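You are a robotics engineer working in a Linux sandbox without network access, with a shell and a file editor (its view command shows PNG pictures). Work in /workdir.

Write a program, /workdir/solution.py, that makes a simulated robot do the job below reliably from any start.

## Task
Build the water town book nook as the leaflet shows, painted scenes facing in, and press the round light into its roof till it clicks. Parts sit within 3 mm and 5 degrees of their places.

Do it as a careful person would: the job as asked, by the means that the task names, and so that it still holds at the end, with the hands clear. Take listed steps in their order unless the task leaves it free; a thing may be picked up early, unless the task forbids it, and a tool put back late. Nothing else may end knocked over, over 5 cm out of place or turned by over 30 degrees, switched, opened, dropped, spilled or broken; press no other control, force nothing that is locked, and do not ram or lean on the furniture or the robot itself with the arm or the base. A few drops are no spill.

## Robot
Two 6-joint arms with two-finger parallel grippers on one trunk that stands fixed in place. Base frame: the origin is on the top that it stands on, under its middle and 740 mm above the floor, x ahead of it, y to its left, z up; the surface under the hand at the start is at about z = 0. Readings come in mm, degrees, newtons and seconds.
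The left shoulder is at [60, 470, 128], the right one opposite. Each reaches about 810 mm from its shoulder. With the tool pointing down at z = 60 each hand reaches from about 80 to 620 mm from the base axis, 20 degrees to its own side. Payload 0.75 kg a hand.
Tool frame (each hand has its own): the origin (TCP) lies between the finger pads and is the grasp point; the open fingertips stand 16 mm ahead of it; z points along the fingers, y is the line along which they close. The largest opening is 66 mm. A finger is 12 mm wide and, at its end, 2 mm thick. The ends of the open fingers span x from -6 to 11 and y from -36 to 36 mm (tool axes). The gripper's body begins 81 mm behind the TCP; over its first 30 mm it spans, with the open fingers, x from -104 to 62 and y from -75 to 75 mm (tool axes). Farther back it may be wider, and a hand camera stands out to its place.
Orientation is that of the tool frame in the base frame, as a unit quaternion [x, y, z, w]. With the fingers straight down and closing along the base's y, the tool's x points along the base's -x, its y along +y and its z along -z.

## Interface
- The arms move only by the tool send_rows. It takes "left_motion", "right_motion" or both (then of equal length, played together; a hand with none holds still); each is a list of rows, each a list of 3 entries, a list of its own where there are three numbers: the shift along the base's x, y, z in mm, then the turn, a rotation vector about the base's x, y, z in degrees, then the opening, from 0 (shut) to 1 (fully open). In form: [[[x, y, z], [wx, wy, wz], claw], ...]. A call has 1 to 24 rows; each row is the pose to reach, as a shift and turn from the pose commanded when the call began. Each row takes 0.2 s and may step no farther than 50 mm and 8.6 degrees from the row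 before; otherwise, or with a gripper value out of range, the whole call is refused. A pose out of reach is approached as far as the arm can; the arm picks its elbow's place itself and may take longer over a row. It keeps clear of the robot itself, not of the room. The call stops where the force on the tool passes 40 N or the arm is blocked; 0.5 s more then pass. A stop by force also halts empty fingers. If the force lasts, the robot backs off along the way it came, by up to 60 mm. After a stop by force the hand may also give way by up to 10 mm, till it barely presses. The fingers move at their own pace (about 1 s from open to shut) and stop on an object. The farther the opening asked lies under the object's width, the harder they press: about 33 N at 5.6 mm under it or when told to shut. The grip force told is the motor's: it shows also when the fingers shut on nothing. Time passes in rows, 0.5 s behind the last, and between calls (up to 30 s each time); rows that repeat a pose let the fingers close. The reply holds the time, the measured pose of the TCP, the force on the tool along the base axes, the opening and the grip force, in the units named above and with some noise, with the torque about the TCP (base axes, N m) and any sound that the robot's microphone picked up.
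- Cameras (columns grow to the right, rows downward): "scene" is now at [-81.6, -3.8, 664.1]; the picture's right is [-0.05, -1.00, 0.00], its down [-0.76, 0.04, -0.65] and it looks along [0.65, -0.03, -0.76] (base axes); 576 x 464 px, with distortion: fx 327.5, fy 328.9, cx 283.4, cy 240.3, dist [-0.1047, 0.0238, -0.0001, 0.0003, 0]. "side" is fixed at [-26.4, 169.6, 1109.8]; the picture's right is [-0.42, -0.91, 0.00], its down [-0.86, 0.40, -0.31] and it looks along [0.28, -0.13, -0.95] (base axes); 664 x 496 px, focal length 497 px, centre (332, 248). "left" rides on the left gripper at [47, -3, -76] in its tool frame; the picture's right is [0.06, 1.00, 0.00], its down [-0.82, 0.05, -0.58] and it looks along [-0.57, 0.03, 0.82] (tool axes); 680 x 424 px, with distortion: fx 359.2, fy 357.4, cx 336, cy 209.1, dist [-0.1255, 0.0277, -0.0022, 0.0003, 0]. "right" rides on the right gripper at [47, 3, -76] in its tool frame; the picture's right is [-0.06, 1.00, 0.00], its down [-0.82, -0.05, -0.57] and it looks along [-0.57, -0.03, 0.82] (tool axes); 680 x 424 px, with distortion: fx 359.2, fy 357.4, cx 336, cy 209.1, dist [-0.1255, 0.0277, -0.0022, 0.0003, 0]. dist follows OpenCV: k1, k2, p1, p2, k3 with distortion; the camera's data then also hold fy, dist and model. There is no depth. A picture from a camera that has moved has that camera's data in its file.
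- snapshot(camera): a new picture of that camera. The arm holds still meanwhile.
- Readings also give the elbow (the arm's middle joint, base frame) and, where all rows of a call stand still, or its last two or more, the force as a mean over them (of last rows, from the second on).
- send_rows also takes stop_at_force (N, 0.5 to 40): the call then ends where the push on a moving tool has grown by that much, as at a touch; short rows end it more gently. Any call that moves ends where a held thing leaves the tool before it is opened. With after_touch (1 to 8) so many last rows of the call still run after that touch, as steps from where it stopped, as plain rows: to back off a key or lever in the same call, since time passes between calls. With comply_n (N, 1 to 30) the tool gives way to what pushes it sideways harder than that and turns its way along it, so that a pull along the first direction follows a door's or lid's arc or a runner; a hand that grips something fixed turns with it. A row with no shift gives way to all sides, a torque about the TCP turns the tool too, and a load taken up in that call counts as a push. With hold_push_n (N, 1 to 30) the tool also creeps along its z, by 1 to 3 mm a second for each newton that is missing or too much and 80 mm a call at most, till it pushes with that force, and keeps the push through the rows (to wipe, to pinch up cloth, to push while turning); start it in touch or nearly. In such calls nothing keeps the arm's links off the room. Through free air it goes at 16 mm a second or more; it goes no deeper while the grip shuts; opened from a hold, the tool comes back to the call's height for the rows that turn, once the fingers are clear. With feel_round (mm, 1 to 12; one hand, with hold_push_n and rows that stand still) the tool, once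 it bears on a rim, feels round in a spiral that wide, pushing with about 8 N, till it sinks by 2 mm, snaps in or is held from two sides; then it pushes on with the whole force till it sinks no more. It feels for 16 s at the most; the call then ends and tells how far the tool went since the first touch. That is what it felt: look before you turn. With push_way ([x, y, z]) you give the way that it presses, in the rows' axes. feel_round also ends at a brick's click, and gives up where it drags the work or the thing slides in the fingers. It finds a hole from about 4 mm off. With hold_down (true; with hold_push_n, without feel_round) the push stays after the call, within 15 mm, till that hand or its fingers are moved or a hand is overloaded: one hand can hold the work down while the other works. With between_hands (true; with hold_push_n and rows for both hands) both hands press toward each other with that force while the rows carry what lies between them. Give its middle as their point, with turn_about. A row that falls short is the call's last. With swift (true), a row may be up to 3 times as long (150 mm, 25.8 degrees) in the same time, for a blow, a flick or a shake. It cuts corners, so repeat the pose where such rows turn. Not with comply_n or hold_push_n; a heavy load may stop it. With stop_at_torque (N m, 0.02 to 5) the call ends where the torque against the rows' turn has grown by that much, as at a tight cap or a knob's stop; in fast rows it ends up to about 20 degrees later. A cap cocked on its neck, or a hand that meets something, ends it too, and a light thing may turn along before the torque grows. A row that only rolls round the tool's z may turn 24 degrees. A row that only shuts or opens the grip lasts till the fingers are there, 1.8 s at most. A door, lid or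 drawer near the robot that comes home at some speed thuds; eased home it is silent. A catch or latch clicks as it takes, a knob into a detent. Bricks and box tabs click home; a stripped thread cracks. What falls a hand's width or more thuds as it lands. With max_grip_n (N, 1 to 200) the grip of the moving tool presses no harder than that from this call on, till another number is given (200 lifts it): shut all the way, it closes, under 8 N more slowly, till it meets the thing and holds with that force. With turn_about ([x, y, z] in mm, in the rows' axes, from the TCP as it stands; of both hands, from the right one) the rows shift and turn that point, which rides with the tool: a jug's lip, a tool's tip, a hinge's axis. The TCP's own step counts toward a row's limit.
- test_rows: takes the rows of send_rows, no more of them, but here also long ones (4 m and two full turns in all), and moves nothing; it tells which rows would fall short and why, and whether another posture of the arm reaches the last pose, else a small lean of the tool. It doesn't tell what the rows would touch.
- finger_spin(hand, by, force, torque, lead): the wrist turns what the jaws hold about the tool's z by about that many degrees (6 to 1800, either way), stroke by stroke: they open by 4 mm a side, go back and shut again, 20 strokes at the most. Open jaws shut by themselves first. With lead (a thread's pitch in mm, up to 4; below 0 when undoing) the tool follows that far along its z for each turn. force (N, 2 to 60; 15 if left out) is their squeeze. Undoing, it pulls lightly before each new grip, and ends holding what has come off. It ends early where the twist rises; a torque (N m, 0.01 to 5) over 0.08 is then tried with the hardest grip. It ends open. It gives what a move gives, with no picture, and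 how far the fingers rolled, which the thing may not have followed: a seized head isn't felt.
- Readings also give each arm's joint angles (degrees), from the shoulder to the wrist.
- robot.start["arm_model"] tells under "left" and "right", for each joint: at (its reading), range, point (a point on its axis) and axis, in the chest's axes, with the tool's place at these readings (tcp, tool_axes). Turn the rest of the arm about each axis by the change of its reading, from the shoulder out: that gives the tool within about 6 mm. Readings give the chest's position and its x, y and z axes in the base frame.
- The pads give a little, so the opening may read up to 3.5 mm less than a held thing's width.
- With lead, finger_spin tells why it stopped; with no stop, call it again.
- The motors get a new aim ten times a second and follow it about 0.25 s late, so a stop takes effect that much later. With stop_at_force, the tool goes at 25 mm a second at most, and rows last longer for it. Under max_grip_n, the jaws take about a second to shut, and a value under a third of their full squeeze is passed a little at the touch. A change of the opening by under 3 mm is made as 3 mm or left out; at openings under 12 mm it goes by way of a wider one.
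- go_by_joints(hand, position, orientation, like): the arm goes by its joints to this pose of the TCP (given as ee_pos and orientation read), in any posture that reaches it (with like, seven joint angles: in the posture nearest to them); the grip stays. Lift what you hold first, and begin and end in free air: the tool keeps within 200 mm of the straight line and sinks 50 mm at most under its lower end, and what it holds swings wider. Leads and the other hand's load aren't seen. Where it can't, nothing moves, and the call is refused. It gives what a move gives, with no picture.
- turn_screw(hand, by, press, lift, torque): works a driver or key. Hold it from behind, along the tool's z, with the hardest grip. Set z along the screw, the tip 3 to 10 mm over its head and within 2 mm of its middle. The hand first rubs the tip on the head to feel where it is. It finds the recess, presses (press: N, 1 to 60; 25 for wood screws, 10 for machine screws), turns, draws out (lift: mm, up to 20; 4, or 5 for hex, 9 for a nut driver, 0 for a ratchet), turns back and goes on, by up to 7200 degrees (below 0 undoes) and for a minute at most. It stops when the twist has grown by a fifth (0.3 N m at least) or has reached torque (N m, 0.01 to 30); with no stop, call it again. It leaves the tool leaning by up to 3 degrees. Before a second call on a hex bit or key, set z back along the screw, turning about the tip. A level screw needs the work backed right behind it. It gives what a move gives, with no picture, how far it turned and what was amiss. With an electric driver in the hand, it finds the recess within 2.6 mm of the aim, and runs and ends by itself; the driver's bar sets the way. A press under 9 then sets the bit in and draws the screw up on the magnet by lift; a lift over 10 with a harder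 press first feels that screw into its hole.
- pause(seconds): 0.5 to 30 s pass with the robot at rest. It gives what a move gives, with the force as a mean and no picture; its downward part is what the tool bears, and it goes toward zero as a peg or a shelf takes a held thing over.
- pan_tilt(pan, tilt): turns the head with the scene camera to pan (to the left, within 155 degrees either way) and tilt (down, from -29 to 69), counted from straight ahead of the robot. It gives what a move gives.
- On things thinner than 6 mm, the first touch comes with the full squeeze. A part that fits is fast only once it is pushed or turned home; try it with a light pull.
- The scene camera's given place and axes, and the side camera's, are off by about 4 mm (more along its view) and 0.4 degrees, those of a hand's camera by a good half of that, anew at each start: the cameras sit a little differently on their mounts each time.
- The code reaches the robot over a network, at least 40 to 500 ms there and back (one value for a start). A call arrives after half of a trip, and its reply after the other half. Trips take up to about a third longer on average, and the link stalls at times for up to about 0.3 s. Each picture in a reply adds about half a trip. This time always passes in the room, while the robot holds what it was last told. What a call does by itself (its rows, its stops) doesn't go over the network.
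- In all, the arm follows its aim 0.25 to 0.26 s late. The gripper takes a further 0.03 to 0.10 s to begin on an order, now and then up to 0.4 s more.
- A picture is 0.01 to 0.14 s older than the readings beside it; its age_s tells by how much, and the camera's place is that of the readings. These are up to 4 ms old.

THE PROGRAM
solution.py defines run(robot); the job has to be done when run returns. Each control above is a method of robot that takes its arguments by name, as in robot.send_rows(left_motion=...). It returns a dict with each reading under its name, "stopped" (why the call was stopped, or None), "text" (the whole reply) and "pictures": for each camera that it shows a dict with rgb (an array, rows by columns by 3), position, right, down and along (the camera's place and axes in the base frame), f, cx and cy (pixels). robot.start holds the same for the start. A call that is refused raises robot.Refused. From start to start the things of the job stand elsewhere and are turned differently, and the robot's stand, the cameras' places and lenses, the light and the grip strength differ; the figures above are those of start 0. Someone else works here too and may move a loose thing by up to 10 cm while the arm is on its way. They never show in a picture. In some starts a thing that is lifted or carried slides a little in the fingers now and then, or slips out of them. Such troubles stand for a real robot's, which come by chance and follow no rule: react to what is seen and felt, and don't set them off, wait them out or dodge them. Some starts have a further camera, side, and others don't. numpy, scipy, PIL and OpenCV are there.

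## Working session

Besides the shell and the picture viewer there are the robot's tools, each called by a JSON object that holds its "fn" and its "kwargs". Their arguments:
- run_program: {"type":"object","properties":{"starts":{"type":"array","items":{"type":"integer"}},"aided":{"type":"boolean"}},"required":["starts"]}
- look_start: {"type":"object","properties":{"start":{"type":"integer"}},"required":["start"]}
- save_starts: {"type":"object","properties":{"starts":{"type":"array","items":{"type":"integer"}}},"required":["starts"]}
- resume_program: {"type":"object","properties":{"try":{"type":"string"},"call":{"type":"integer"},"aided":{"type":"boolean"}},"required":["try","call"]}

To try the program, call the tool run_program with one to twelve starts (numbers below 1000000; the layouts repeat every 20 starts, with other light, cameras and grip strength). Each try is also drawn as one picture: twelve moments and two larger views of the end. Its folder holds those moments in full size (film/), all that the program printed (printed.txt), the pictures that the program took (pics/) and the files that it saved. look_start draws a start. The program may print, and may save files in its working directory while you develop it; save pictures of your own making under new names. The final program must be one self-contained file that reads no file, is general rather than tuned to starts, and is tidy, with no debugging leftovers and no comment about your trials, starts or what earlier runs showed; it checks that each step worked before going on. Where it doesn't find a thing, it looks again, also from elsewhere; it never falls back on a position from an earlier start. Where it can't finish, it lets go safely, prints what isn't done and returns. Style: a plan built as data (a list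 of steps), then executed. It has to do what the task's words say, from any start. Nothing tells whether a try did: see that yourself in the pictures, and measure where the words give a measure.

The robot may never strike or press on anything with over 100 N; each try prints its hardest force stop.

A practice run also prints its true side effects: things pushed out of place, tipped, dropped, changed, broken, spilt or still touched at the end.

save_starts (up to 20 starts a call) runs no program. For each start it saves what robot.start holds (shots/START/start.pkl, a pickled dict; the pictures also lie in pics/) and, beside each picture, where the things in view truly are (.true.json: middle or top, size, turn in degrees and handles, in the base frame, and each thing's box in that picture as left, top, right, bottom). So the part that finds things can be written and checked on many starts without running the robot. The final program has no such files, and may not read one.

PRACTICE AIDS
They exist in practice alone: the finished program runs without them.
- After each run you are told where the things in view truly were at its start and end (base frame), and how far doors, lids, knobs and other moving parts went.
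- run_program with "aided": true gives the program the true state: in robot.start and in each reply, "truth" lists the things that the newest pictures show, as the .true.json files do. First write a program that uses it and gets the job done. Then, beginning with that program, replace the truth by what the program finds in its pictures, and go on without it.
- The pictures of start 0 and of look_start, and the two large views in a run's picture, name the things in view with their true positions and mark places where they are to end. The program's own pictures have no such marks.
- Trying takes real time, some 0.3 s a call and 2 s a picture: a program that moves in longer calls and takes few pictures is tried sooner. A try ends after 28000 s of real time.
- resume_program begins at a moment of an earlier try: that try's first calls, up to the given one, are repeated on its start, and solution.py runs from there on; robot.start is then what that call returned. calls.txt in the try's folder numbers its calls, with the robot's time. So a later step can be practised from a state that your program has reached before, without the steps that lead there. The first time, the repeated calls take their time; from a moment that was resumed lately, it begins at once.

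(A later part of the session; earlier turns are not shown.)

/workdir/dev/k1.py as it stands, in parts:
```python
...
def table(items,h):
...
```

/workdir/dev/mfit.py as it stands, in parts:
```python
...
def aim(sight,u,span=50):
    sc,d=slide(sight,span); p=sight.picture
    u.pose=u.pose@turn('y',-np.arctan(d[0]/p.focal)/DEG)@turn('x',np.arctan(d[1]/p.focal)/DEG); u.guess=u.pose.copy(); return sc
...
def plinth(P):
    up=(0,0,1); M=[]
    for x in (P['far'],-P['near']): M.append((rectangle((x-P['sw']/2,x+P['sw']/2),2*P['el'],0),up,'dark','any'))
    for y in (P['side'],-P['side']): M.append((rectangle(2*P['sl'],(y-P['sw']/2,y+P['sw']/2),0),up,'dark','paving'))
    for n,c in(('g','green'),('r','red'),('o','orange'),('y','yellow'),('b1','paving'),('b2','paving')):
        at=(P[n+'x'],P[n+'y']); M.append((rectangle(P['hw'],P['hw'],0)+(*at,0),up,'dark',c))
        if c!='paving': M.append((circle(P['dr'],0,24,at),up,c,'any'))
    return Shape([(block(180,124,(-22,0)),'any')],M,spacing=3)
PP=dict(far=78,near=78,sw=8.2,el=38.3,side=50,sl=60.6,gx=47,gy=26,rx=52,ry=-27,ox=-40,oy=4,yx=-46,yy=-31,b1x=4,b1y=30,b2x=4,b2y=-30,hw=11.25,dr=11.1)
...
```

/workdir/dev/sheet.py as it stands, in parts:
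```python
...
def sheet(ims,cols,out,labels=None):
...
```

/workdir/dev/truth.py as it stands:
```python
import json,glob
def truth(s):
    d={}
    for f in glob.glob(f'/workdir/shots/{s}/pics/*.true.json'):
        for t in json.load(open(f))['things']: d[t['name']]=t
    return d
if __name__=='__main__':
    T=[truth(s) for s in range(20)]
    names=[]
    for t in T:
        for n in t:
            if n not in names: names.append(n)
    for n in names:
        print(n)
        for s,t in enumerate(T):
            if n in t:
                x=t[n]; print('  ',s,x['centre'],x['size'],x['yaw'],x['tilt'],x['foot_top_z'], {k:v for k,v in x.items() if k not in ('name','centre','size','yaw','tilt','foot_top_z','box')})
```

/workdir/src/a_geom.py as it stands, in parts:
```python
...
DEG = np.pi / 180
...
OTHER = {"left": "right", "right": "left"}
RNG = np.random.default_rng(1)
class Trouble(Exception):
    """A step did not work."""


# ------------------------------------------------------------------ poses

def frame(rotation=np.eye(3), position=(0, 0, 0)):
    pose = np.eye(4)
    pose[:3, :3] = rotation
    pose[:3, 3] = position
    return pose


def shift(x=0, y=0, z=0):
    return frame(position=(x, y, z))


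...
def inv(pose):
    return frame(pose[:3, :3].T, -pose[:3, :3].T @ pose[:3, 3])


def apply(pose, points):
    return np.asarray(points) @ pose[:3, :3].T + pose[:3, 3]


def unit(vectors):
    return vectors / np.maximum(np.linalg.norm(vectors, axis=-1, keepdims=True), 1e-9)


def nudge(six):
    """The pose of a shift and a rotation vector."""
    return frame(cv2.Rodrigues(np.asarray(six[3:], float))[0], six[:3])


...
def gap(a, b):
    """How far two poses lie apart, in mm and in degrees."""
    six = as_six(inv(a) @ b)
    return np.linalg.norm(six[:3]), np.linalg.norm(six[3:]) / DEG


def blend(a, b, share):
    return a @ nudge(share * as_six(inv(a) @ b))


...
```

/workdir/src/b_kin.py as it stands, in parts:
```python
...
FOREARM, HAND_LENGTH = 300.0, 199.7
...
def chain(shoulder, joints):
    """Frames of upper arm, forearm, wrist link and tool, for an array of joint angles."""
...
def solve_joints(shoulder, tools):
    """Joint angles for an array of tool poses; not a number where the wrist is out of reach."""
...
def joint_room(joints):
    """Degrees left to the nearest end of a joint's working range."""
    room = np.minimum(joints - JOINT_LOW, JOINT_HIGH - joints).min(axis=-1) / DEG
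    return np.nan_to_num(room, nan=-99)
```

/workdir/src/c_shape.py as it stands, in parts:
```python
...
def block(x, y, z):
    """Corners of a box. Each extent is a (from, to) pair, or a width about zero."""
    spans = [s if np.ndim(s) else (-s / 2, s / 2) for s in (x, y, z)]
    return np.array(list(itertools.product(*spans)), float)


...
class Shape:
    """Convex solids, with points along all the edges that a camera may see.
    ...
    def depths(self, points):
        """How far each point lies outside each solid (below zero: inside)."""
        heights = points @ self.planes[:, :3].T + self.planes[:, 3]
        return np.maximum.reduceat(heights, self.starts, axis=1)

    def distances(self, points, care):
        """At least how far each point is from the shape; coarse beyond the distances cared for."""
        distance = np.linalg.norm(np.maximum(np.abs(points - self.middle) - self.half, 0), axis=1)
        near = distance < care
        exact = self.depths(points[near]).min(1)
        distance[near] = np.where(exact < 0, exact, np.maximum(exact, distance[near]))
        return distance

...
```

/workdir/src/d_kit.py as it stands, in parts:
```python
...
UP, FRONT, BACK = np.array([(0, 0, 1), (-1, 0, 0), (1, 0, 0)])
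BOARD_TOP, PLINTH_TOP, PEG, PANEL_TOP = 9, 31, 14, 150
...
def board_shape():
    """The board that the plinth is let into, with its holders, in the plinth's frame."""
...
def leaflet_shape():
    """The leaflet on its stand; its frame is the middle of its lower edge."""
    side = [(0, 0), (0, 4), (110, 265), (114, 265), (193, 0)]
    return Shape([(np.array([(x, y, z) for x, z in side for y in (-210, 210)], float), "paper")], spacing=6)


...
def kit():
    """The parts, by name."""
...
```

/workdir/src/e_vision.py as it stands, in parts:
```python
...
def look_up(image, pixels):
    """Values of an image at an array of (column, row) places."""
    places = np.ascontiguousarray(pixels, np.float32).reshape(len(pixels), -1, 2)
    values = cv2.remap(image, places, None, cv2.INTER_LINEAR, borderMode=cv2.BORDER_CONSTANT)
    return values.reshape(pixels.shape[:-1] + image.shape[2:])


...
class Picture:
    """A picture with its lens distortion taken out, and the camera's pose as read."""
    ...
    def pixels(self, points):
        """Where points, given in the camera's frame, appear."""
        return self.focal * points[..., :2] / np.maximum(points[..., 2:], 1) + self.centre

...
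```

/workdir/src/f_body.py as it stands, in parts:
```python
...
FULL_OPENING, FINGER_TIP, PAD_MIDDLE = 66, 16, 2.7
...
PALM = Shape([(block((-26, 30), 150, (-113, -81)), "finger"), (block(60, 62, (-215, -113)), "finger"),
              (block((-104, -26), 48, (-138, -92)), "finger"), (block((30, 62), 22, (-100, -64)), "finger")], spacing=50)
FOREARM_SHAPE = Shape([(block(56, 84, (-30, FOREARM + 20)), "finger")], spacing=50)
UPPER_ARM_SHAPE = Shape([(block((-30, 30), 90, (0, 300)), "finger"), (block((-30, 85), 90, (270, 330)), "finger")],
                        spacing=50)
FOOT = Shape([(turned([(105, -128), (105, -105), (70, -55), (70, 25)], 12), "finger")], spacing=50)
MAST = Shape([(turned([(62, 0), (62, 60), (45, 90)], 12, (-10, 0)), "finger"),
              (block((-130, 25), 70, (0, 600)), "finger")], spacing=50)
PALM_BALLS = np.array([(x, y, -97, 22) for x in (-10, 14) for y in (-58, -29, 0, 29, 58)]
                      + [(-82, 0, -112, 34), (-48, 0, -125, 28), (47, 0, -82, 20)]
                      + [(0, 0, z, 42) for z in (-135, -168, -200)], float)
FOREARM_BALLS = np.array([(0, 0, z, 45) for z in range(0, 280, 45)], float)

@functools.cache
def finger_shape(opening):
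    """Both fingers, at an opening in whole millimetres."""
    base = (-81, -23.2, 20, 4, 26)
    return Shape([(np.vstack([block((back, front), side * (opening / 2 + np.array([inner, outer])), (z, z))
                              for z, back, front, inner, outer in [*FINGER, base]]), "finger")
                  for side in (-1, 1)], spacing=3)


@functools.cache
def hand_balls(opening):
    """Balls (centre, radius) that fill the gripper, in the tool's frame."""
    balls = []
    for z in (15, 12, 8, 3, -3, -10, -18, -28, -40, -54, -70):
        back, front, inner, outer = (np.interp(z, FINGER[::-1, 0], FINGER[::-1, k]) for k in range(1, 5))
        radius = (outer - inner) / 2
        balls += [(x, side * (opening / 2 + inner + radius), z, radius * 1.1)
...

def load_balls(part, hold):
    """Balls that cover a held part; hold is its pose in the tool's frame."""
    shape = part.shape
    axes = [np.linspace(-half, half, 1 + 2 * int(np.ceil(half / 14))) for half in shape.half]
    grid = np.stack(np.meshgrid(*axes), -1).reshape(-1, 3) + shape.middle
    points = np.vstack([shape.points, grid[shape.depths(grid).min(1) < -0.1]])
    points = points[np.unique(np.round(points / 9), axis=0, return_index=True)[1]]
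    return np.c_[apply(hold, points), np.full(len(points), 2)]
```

View /workdir/v/b.png

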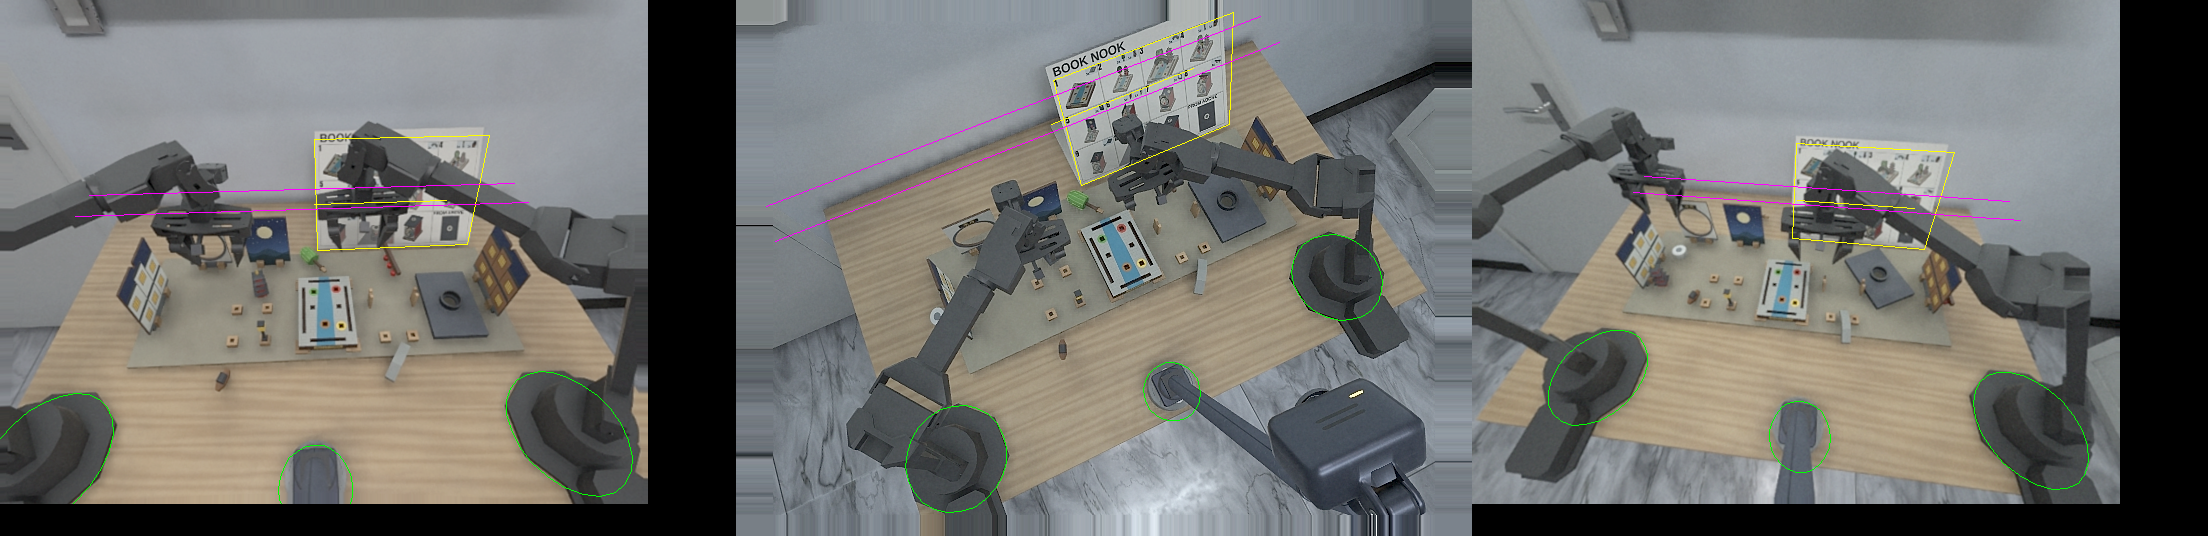

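```bash
cd /workdir && sed -i 's/side = \[(0, 0), (0, 4), (110, 265), (114, 265), (193, 0)\]/side = [(0, 0), (0, 4), (148, 265), (152, 265), (193, 0)]/' src/d_kit.py && cat > src/g_room.py <<'E'
# ------------------------------------------------------------------ the room and ways through it

TABLE = ((40, 770), (-640, 640))
LEVERS = np.array([620, 560, 480, 230, 280, 140])  # how far a joint's turn moves the hand, at most
SAFE_HEIGHT = 125
WALL = Shape([(block((TABLE[0][1] + 20, 1200), 2400, (0, 1200)), "any")], spacing=500)
UNSEEN_TALL = Shape([(block((170, 900), 1300, (0, 178)), "any"), (block((540, 900), 1300, (0, 270)), "any")],
                    spacing=500)
UNSEEN_LOW = Shape([(block((130, 900), 1300, (0, 100)), "any")], spacing=500)


class Room:
    """All that is known to stand on the table."""

    def __init__(self):
        self.parts = kit()
        self.plinth = self.parts["plinth"]
        self.board = board_shape()
        self.arms = {}

    def things(self, without=()):
        """(shape, pose) of the board and of each part that is not in a hand."""
        things = [(part.shape, part.pose) for part in self.parts.values()
                  if part.pose is not None and part.state != "held" and part not in without]
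        return things + [(self.board, self.plinth.pose)] * (self.plinth.pose is not None)

    def obstacles(self, arm, without=()):
        missing = [part.shape.half[2] for part in self.parts.values() if part.pose is None and part not in without]
        unseen = [UNSEEN_TALL if max(missing) > 60 else UNSEEN_LOW] if missing else []
        fixed = [(shape, np.eye(4)) for shape in [WALL, MAST] + unseen]
        feet = [(FOOT, shift(*shoulder)) for shoulder in SHOULDERS.values()]
        return self.things(without) + fixed + feet + arm.other.body()

    def floor(self, points):
        """The height of the board or the table under some points."""
        if self.plinth.pose is None:
            return np.full(np.shape(points)[:-1], BOARD_TOP)
        local = apply(inv(self.plinth.pose), points) - self.board.middle
        return np.where((np.abs(local[..., :2]) < self.board.half[:2]).all(-1), BOARD_TOP, 0)

    def put_down(self, shape, pose):
        """The pose moved up or down till the shape touches what is under it."""
        corners = apply(pose, shape.corners)
        return shift(z=(self.floor(corners) - corners[:, 2]).max()) @ pose


def clearance(obstacles, centres, radii, care=30):
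    """For each set of balls, the least distance to the table and the obstacles, up to care."""
    points, radii = centres.reshape(-1, 3), np.tile(radii, len(centres))
    room = np.minimum(points[:, 2] - radii, care)
    if len(points):
        low, high = (points - radii[:, None]).min(0) - care, (points + radii[:, None]).max(0) + care
        for shape, pose in obstacles:
            middle, half = apply(pose, shape.middle), np.abs(pose[:3, :3]) @ shape.half
            if (middle + half > low).all() and (middle - half < high).all():
                room = np.minimum(room, shape.distances(apply(inv(pose), points), radii + room) - radii)
    return room.reshape(centres.shape[:2]).min(1, initial=care)


def carry(poses, balls):
    """The centres of balls that ride on each of some poses."""
    return balls[:, :3] @ poses[:, :3, :3].swapaxes(1, 2) + poses[:, None, :3, 3]


def straight(start, end, step):
    """Joint angles from one posture to another, so that the hand moves by about a step at most."""
    count = int(np.linalg.norm((end - start) * LEVERS) / step) + 1
    return np.linspace(start, end, count + 1)


def route(arm, goal, margin):
    """Postures that lead the arm to the goal, clear of everything and high where it can; or None."""
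    obstacles, ends = arm.room.obstacles(arm), np.array([arm.joints, goal])
    at_ends = np.minimum(arm.clearance(ends, obstacles, care=margin), margin) - 1.5

    def needed(joints):
        away = np.linalg.norm((joints[:, None] - ends) * LEVERS, axis=-1)
        return np.minimum((at_ends + 0.12 * np.maximum(away - 15, 0)).min(1), margin - 0.1)

    def lifted(tool):
        inward = unit((arm.shoulder - tool[:3, 3]) * (1, 1, 0))
        return [shift(*(up * UP + back * way)) @ tool for up in (0, 35, 80, 140, 210)
                for back, way in ((0, inward), (60, -tool[:3, 2]), (70, inward), (160, inward)) if up or back]

    nodes = np.vstack([ends, arm.solve(np.array([pose for tool in arm.tool(ends) for pose in lifted(tool)]))])
    for count in (25, 120, 300):
        share = RNG.uniform(size=(count, 1))
        spare = share * ends[0] + (1 - share) * ends[1] + RNG.normal(size=(count, 6)) * count**0.5 * 2 * DEG
        spare[:, 1] -= RNG.uniform(0, 40, count) * DEG
        nodes = np.vstack([nodes, spare])
        usable = joint_room(nodes) > 0
        usable[usable] = arm.clearance(nodes[usable], obstacles, care=margin) > needed(nodes[usable])
        usable[:2] = True
        nodes = nodes[usable]
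        lowest = arm.lowest(nodes)
        places = arm.tool(nodes)[:, :2, 3]
        sweep = np.linalg.norm(places[:, None] - places, axis=-1) + 80 * np.abs(nodes[:, None] - nodes)[..., 3:].sum(-1)
        cost = (70 + np.linalg.norm((nodes[:, None] - nodes) * LEVERS, axis=-1)
                + sweep * np.maximum(SAFE_HEIGHT - np.minimum(lowest[:, None], lowest), 0) / 20)
        free = set()
        for _ in range(2 * count):
            lengths, before = dijkstra(cost, indices=1, return_predecessors=True)
            if np.isinf(lengths[0]):
                break
            way = [0]
            while way[-1] != 1:
                way.append(before[way[-1]])
            for a, b in zip(way, way[1:]):
                steps = straight(nodes[a], nodes[b], 0.7 * margin)
                if (a, b) not in free and (arm.clearance(steps, obstacles, care=margin) < needed(steps)).any():
                    cost[a, b] = cost[b, a] = np.inf
                    break
                free.add((a, b))
            else:
                return nodes[way]
    return None


E
cat > src/h_arm.py <<'E'
# ------------------------------------------------------------------ the arms

SHOULDERS = {"left": np.array([60.0, 470, 128]), "right": np.array([60.0, -470, 128])}
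MOUNTS = {"left": nudge([46.6, -3, -76, *np.radians([-28.11, -26.45, 83.65])]),
          "right": nudge([46.6, 3, -76, *np.radians([-26.85, -28.52, 90.22])])}
FRICTION = np.array([0.0, 0.0, 0.0, 0.0, 0.0, 0.0]) * DEG
DROOP = np.array([0.0, 0.0, 0.0, 0.0, 0.0, 0.0]) * DEG


def weight_on_joints(joints):
    """About the torque (N m) with which the arm's own weight turns each joint."""
    upper, fore, link, tool = chain(np.zeros(3), joints)
    elbow, wrist = fore[..., :3, 3], link[..., :3, 3]
    hand = 0.009 * 100 * tool[..., :3, 2]
    lower = hand + 0.013 * (wrist - elbow)
    whole = lower + 0.021 * elbow
    return np.stack([(np.cross(moment, -UP) * axis).sum(-1) for moment, axis in (
        (0 * hand, UP), (whole, upper[..., :3, 1]), (lower, fore[..., :3, 1]),
        (hand, fore[..., :3, 2]), (hand, link[..., :3, 1]), (0 * hand, UP))], -1)


class Calibration:
    """How an arm truly stands for given readings, learnt from what its camera sees.

    The values are the joints' offsets, the shoulder's shift, the camera's slip on its mount,
    and how far the joints give under weight.
    """
    DOUBT = np.r_[np.full(6, 2 * DEG), 6, 6, 1.5, 2, 2, 2.5, np.full(3, 0.3 * DEG), np.array([0.1, 0.15, 0.5]) * DEG]
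    NOISE = np.diag(np.r_[np.full(3, 0.5), np.full(3, 0.12 * DEG)] ** 2)

    def __init__(self, hand):
        self.hand = hand
        self.values, self.spread = np.zeros(len(self.DOUBT)), np.diag(self.DOUBT**2)
        self.seen, self.mount_seen = [], None

    def offsets(self, read, values=None):
        values = self.values if values is None else values
        return values[:6] + weight_on_joints(read) * values[[15, 15, 16, 17, 17, 17]]

    def shoulder(self, values=None):
        return SHOULDERS[self.hand] + (self.values if values is None else values)[6:9]

    def mount(self, values=None):
        return MOUNTS[self.hand] @ nudge((self.values if values is None else values)[9:15])

    def camera(self, read, values=None):
        return chain(self.shoulder(values), read + self.offsets(read, values))[3] @ self.mount(values)

    def misses(self, read, cameras):
        """How the cameras lie off those that the values give, and how that changes with each value."""
        def miss(values):
            off = np.linalg.inv(cameras) @ self.camera(read, values)
            return np.c_[off[:, :3, 3], Rotation.from_matrix(off[:, :3, :3]).as_rotvec()]

        here, steps = miss(self.values), 0.01 * self.DOUBT
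        return here, np.stack([miss(self.values + step) - here for step in np.diag(steps)], -1) / steps

    def doubt(self, read):
        slopes = self.misses(read[None], self.camera(read)[None])[1][0]
        return slopes @ self.spread @ slopes.T + self.NOISE

    def learn(self, read=None, camera=None):
        """Takes in a camera pose that was found at these readings."""
        if camera is not None:
            self.seen.append((read, camera.pose, np.linalg.inv(camera.spread + self.NOISE)))
        for _ in range(3):
            normal, pull = np.diag(self.DOUBT**-2), -self.values / self.DOUBT**2
            if self.mount_seen is not None:
                slip, firmness = self.mount_seen
                normal[9:15, 9:15] += firmness
                pull[9:15] += firmness @ (slip - self.values[9:15])
            if self.seen:
                reads, cameras, firmness = map(np.array, zip(*self.seen))
                misses, slopes = self.misses(reads, cameras)
                firmness /= 1 + np.einsum("ni,nij,nj->n", misses, firmness, misses)[:, None, None] / 25
                normal += np.einsum("nia,nij,njb->ab", slopes, firmness, slopes)
                pull -= np.einsum("nia,nij,nj->a", slopes, firmness, misses)
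            self.spread = np.linalg.inv(normal)
            self.values = self.values + self.spread @ pull


class Arm:
    """One arm. Joint angles and poses are the true ones, unless they are called read or aimed."""

    def __init__(self, robot, hand, room):
        self.robot, self.hand, self.room = robot, hand, room
        self.calibration = Calibration(hand)
        self.local = np.zeros(6)  # what the last look showed the calibration to lack here
        self.trim = np.zeros(6)  # what the last moves showed the aim to lack
        self.way = np.zeros(6)  # the way that each joint last went
        self.claw, self.load, self.hold = 1.0, None, None
        self.take_in(robot.start)
        self.aim = chain(SHOULDERS[hand], self.read)[3]
        room.arms[hand] = self

    # What the arm is like

    @property
    def other(self):
        return self.room.arms[OTHER[self.hand]]

    @property
    def shoulder(self):
        return self.calibration.shoulder()

    @property
    def joints(self):
        return self.read + self.calibration.offsets(self.read) + self.local

    @property
    def pose(self):
        return self.tool(self.joints)

    def tool(self, joints):
        return chain(self.shoulder, joints)[3]

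    def solve(self, tools):
        return solve_joints(self.shoulder, tools)

    def body(self):
        """(shape, pose) of the arm's links and of what it holds."""
        upper, fore, _, tool = chain(self.shoulder, self.joints)
        body = [(UPPER_ARM_SHAPE, upper), (FOREARM_SHAPE, fore), (PALM, tool),
                (finger_shape(round(self.opening)), tool)]
        return body + ([(self.load.shape, tool @ self.hold)] if self.load else [])

    def balls(self, opening=None):
        if opening is not None:
            return hand_balls(round(opening))
        balls = hand_balls(round(self.opening))
        return np.vstack([balls, load_balls(self.load.shape, self.hold)]) if self.load else balls

    def lowest(self, joints):
        balls = self.balls()
        return (carry(self.tool(joints), balls)[..., 2] - balls[:, 3]).min(1)

    def clearance(self, joints, obstacles, opening=None, care=30):
        """The room left in each posture. With an opening given, for the bare hand opened so far."""
        _, fore, _, tool = chain(self.shoulder, joints)
        balls = self.balls(opening)
        centres = np.concatenate([carry(tool, balls), carry(fore, FOREARM_BALLS)], axis=1)
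        room = clearance(obstacles, centres, np.r_[balls[:, 3], FOREARM_BALLS[:, 3]], care)
        outer = carry(np.linalg.inv(fore) @ tool, PALM_BALLS[:-3])
        outer[..., 2] = np.maximum(outer[..., 2] - FOREARM + 20, 0)
        folded = (np.linalg.norm(outer, axis=-1) - PALM_BALLS[:-3, 3]).min(1) < 36
        return np.where(folded, -1, room)

    # Readings

    def take_in(self, reply):
        reading = frame(Rotation.from_quat(reply[f"{self.hand}_orientation"]).as_matrix(),
                        reply[f"{self.hand}_ee_pos"])
        self.read = solve_joints(SHOULDERS[self.hand], reading)
        self.opening = reply[f"{self.hand}_gripper_width"]
        self.force = np.array(reply[f"{self.hand}_wrist_force"])

    def stands_at(self, tool):
        """Takes in where a look has shown the tool to be."""
        change = self.solve(tool) - self.joints
        if np.abs(change).max() < 8 * DEG:
            self.local = self.local + change

    # Moving

    def aimed(self, joints, way):
        """The joint angles to aim at, so that soft joints going that way come to rest at these."""
        read = joints - self.calibration.offsets(joints) - self.local
        return read - DROOP * weight_on_joints(read) + FRICTION * way + self.trim

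    def send(self, aims, **options):
        """Plays a row of aimed joint angles. Returns the last reply."""
        poses = list(chain(SHOULDERS[self.hand], np.array(aims))[3])
        rows, last = [], self.aim
        for pose in poses:
            mm, degrees = gap(last, pose)
            count = int(max(mm / 46, degrees / 8)) + 1
            rows += [blend(last, pose, (k + 1) / count) for k in range(count)]
            last = pose
        for first in range(0, len(rows), 24):
            some = rows[first:first + 24]
            motion = [[(pose[:3, 3] - self.aim[:3, 3]).tolist(),
                       Rotation.from_matrix(pose[:3, :3] @ self.aim[:3, :3].T).as_rotvec(degrees=True).tolist(),
                       self.claw] for pose in some]
            reply = self.robot.send_rows(**{f"{self.hand}_motion": motion}, **options)
            for arm in self.room.arms.values():
                arm.take_in(reply)
            self.aim = some[-1]
            if reply["stopped"]:
                self.aim = chain(SHOULDERS[self.hand], self.aimed(self.joints, 0))[3]
                raise Stopped(f"the {self.hand} arm stopped: {reply['stopped']}")
        return reply

    def follow(self, path, rest=2):
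        """Moves through a row of postures, the first of which is where the arm stands."""
        aims = []
        for before, joints in zip(path, path[1:]):
            self.way = np.clip(self.way + (joints - before) / (0.05 * DEG), -1, 1)
            aims.append(self.aimed(joints, self.way))
        return self.send(aims + aims[-1:] * rest)

    def travel(self, goal, margin=20):
        """Goes to a posture by a free route."""
        corners = route(self, goal, margin)
        if corners is None:
            raise Trouble(f"the {self.hand} arm finds no free way")
        path = [corners[0]]
        for start, end in zip(corners, corners[1:]):
            (mm, degrees), swing = gap(*self.tool(np.array([start, end]))), np.abs(end - start).max() / DEG
            count = int(max(mm / 36, degrees / 6.5, swing / 6.5, np.linalg.norm((end - start) * LEVERS) / 60)) + 2
            share = np.linspace(0, 1, count + 1)[1:, None]
            path += list(start + (share - 0.1 * np.sin(2 * np.pi * share)) * (end - start))
        self.follow(np.array(path), rest=3)

    def line(self, start, end, step=8):
        """Joint angles along the straight line between two poses of the tool."""
        mm, degrees = gap(start, end)
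        shares = np.linspace(0, 1, int(max(mm / step, 4 * degrees / step)) + 2)
        return self.solve(np.array([frame(blend(start, end, share)[:3, :3],
                                          start[:3, 3] + share * (end - start)[:3, 3]) for share in shares]))

    def glide(self, goal, step=12, rest=2):
        """Moves the tool straight to a pose, by a step a row."""
        path = self.line(self.pose, goal, step)
        if joint_room(path).min() < -4 or np.abs(np.diff(path, axis=0)).max() > 40 * DEG:
            raise Trouble(f"the {self.hand} arm cannot go straight there")
        return self.follow(path, rest)

    def open_to(self, width):
        self.claw = float(np.clip(width / FULL_OPENING, 0, 1))
        self.send([solve_joints(SHOULDERS[self.hand], self.aim)] * 3)


E
python - <<'E'
s=open('/workdir/src/a_geom.py').read()
s=s.replace('''    """A step did not work."""
''','''    """A step did not work."""


class Stopped(Trouble):
    """A move ended early."""
''')
open('/workdir/src/a_geom.py','w').write(s)
s=open('/workdir/src/f_body.py').read()
i=s.index('def load_balls')
s=s[:i]+'''@functools.cache
def cover(shape):
    """Points all over a shape."""
    axes = [np.linspace(-half, half, 1 + 2 * int(np.ceil(half / 14))) for half in shape.half]
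    grid = np.stack(np.meshgrid(*axes), -1).reshape(-1, 3) + shape.middle
    points = np.vstack([shape.points, grid[shape.depths(grid).min(1) < 0.1]])
    points = points[np.argsort(-np.linalg.norm(points - shape.middle, axis=1))]
    return points[np.unique(np.round(points / 9), axis=0, return_index=True)[1]]


def load_balls(shape, hold):
    """Balls that cover a held shape; hold is its pose in the tool's frame."""
    return np.c_[apply(hold, cover(shape)), np.ones(len(cover(shape)))]


'''
open('/workdir/src/f_body.py','w').write(s)
E
cat > dev/col.py <<'E'
# paving colour and board colour in the start pictures
exec(open('/workdir/dev/mfit.py').read())
from truth import truth
sh=plinth(PP); ims=[]
for s in range(20):
    st=pickle.load(open(f'shots/{s}/start.pkl','rb')); c=truth(s)['nook plinth']['centre']; T=shift(c[0],c[1],31)
    p=Picture(st['pictures']['scene']); out=[]
    for pts in([(x,y,0) for x in(-25,-15,20,28) for y in(-36,36)],[(x,0,0) for x in(-10,10,30,50)],[(-90,y,-22) for y in(250,300,350,-250,-300)]):
        out.append(np.median(look_up(p.colours,p.pixels(apply(inv(p.read)@T,pts))[:,None])[:,0]*255,0).round().astype(int).tolist())
    print(s,out,[np.percentile(st['pictures'][h]['rgb'].reshape(-1,3),95,axis=0).astype(int).tolist() for h in('scene','left','right')])
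    X,Y=np.meshgrid(np.arange(100,-100,-.7),np.arange(70,-70,-.7),indexing='ij')
    ims.append(cv2.remap(np.ascontiguousarray(p.rgb[:,:,::-1]),p.pixels(apply(inv(p.read)@T,np.stack([X,Y,0*X],-1))).astype(np.float32),None,cv2.INTER_CUBIC))
sheet(ims,10,'v/b.png')
E
python dev/col.py
```

```text
0 [[144, 147, 141], [61, 116, 143], [123, 119, 102]] [[159, 138, 141], [156, 160, 161], [165, 173, 172]]
1 [[144, 153, 152], [59, 119, 151], [116, 116, 103]] [[152, 141, 149], [147, 151, 158], [190, 191, 183]]
2 [[131, 142, 141], [54, 111, 142], [106, 109, 97]] [[138, 128, 135], [131, 140, 146], [177, 189, 189]]
3 [[134, 143, 141], [56, 112, 141], [114, 115, 102]] [[144, 131, 135], [192, 185, 177], [191, 196, 193]]
4 [[149, 154, 149], [62, 118, 144], [125, 123, 106]] [[156, 140, 142], [157, 146, 137], [182, 186, 180]]
5 [[187, 191, 182], [80, 150, 181], [156, 153, 131]] [[197, 182, 184], [197, 191, 183], [204, 201, 197]]
6 [[145, 157, 153], [61, 123, 153], [118, 120, 104]] [[149, 140, 146], [171, 170, 166], [175, 179, 173]]
7 [[149, 155, 149], [62, 120, 148], [123, 119, 104]] [[157, 144, 147], [172, 169, 165], [199, 197, 188]]
8 [[150, 154, 150], [64, 122, 149], [128, 124, 108]] [[162, 143, 148], [179, 171, 167], [187, 192, 191]]
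9 [[140, 148, 141], [58, 115, 141], [98, 95, 81]] [[148, 136, 139], [160, 161, 157], [198, 195, 184]]
10 [[143, 146, 138], [59, 115, 139], [117, 113, 96]] [[157, 141, 144], [137, 140, 141], [153, 160, 156]]
11 [[136, 155, 159], [57, 121, 159], [86, 92, 86]] [[143, 139, 149], [165, 161, 156], [190, 191, 184]]
12 [[129, 135, 132], [58, 110, 135], [108, 109, 95]] [[136, 126, 131], [171, 174, 173], [182, 181, 173]]
13 [[158, 161, 152], [67, 128, 155], [122, 118, 102]] [[169, 149, 145], [162, 160, 157], [178, 192, 196]]
14 [[113, 115, 107], [47, 90, 109], [95, 91, 77]] [[119, 110, 111], [192, 197, 200], [192, 191, 179]]
15 [[134, 139, 133], [56, 108, 133], [106, 105, 89]] [[143, 129, 129], [142, 143, 143], [172, 174, 167]]
16 [[159, 153, 142], [69, 121, 142], [136, 124, 102]] [[166, 140, 137], [174, 164, 153], [188, 196, 191]]
17 [[137, 145, 138], [56, 112, 137], [87, 87, 76]] [[146, 132, 134], [151, 150, 147], [167, 166, 156]]
18 [[135, 141, 135], [62, 113, 138], [115, 113, 96]] [[141, 134, 139], [192, 192, 185], [186, 179, 168]]
19 [[134, 141, 135], [55, 108, 136], [107, 106, 94]] [[154, 139, 143], [173, 163, 165], [219, 222, 217]]
```

View /workdir/v/b.png

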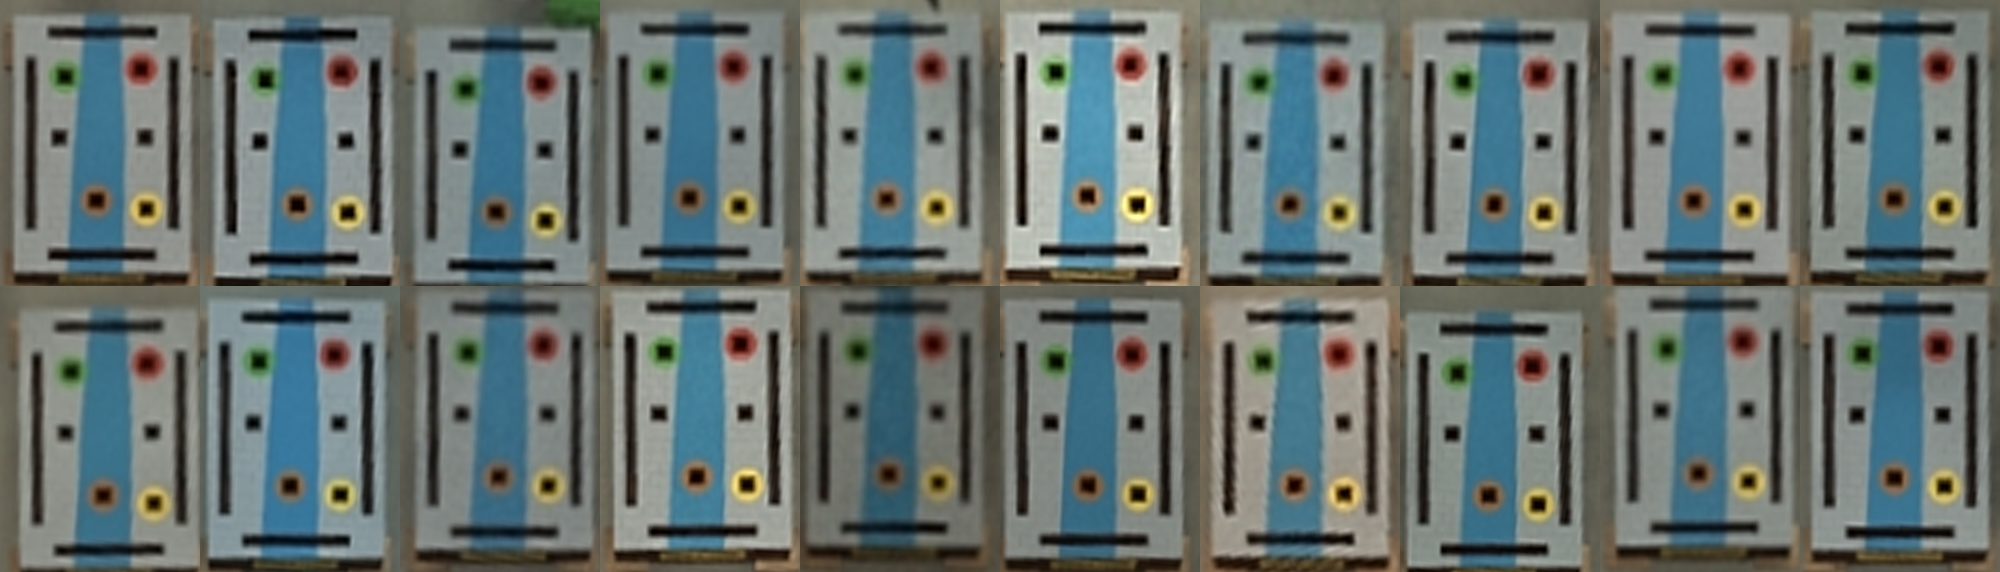

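```bash
cd /workdir && ls -la . src dev runs && wc -l src/*
```

```text
.:
total 52
drwxr-xr-x  9 agent agent  4096 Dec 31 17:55 .
drwxr-xr-x 22 root  root   4096 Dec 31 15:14 ..
drwxr-xr-x  2 agent agent  4096 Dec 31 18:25 dev
drwxr-xr-x  2 agent agent  4096 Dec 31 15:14 pics
drwxr-xr-x  9 agent agent  4096 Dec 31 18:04 runs
drwxr-xr-x 22 agent agent  4096 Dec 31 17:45 shots
-rw-r--r--  1 agent agent 10682 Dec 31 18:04 solution.py
drwxr-xr-x  2 agent agent  4096 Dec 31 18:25 src
drwxr-xr-x  3 agent agent  4096 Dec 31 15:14 start0
drwxr-xr-x  2 agent agent  4096 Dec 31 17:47 v

dev:
total 124
drwxr-xr-x 2 agent agent  4096 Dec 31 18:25 .
drwxr-xr-x 9 agent agent  4096 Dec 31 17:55 ..
-rw-r--r-- 1 agent agent  1005 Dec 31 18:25 col.py
-rw-r--r-- 1 agent agent   585 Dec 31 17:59 crop.py
-rw-r--r-- 1 agent agent 21687 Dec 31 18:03 k1.pkl
-rw-r--r-- 1 agent agent  1533 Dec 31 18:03 k1.py
-rw-r--r-- 1 agent agent   819 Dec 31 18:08 k2.py
-rw-r--r-- 1 agent agent  1044 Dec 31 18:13 k3.py
-rw-r--r-- 1 agent agent  1889 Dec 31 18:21 k4.py
-rw-r--r-- 1 agent agent   378 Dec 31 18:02 m1.py
-rw-r--r-- 1 agent agent  1511 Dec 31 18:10 m2.py
-rw-r--r-- 1 agent agent  2138 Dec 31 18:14 m3.py
-rw-r--r-- 1 agent agent  2060 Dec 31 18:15 m4.py
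-rw-r--r-- 1 agent agent  1395 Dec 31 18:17 m5.py
-rw-r--r-- 1 agent agent  2068 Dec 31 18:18 m6.py
-rw-r--r-- 1 agent agent  1501 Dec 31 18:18 m7.py
-rw-r--r-- 1 agent agent  1092 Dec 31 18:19 m8.py
-rw-r--r-- 1 agent agent  1138 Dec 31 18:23 m9.py
-rw-r--r-- 1 agent agent  4938 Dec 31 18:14 mfit.py
-rw-r--r-- 1 agent agent  1196 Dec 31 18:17 pal0.py
-rw-r--r-- 1 agent agent   815 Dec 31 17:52 sheet.py
-rw-r--r-- 1 agent agent   621 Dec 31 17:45 truth.py
-rw-r--r-- 1 agent agent  5388 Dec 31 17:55 x2.py
-rw-r--r-- 1 agent agent  2878 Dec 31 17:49 xlib.py

runs:
total 36
drwxr-xr-x 9 agent agent 4096 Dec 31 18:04 .
drwxr-xr-x 9 agent agent 4096 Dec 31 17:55 ..
drwxr-xr-x 4 agent agent 4096 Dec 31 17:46 002_start0
drwxr-xr-x 4 agent agent 4096 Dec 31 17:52 003_start0
drwxr-xr-x 4 agent agent 4096 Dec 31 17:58 004_start0
drwxr-xr-x 4 agent agent 4096 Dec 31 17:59 004_start1
drwxr-xr-x 4 agent agent 4096 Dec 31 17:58 004_start3
drwxr-xr-x 4 agent agent 4096 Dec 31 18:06 005_start0
drwxr-xr-x 4 agent agent 4096 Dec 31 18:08 005_start1

src:
total 76
drwxr-xr-x 2 agent agent  4096 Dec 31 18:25 .
drwxr-xr-x 9 agent agent  4096 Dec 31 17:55 ..
-rw-r--r-- 1 agent agent  2184 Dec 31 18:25 a_geom.py
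-rw-r--r-- 1 agent agent  2315 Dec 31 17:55 b_kin.py
-rw-r--r-- 1 agent agent  6338 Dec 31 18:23 c_shape.py
-rw-r--r-- 1 agent agent 11809 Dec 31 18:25 d_kit.py
-rw-r--r-- 1 agent agent 12665 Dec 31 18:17 e_vision.py
-rw-r--r-- 1 agent agent  2905 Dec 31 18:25 f_body.py
-rw-r--r-- 1 agent agent  5840 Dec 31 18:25 g_room.py
-rw-r--r-- 1 agent agent 10836 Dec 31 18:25 h_arm.py
   89 src/a_geom.py
   51 src/b_kin.py
  124 src/c_shape.py
  239 src/d_kit.py
  231 src/e_vision.py
   54 src/f_body.py
  118 src/g_room.py
  232 src/h_arm.py
 1138 total
```

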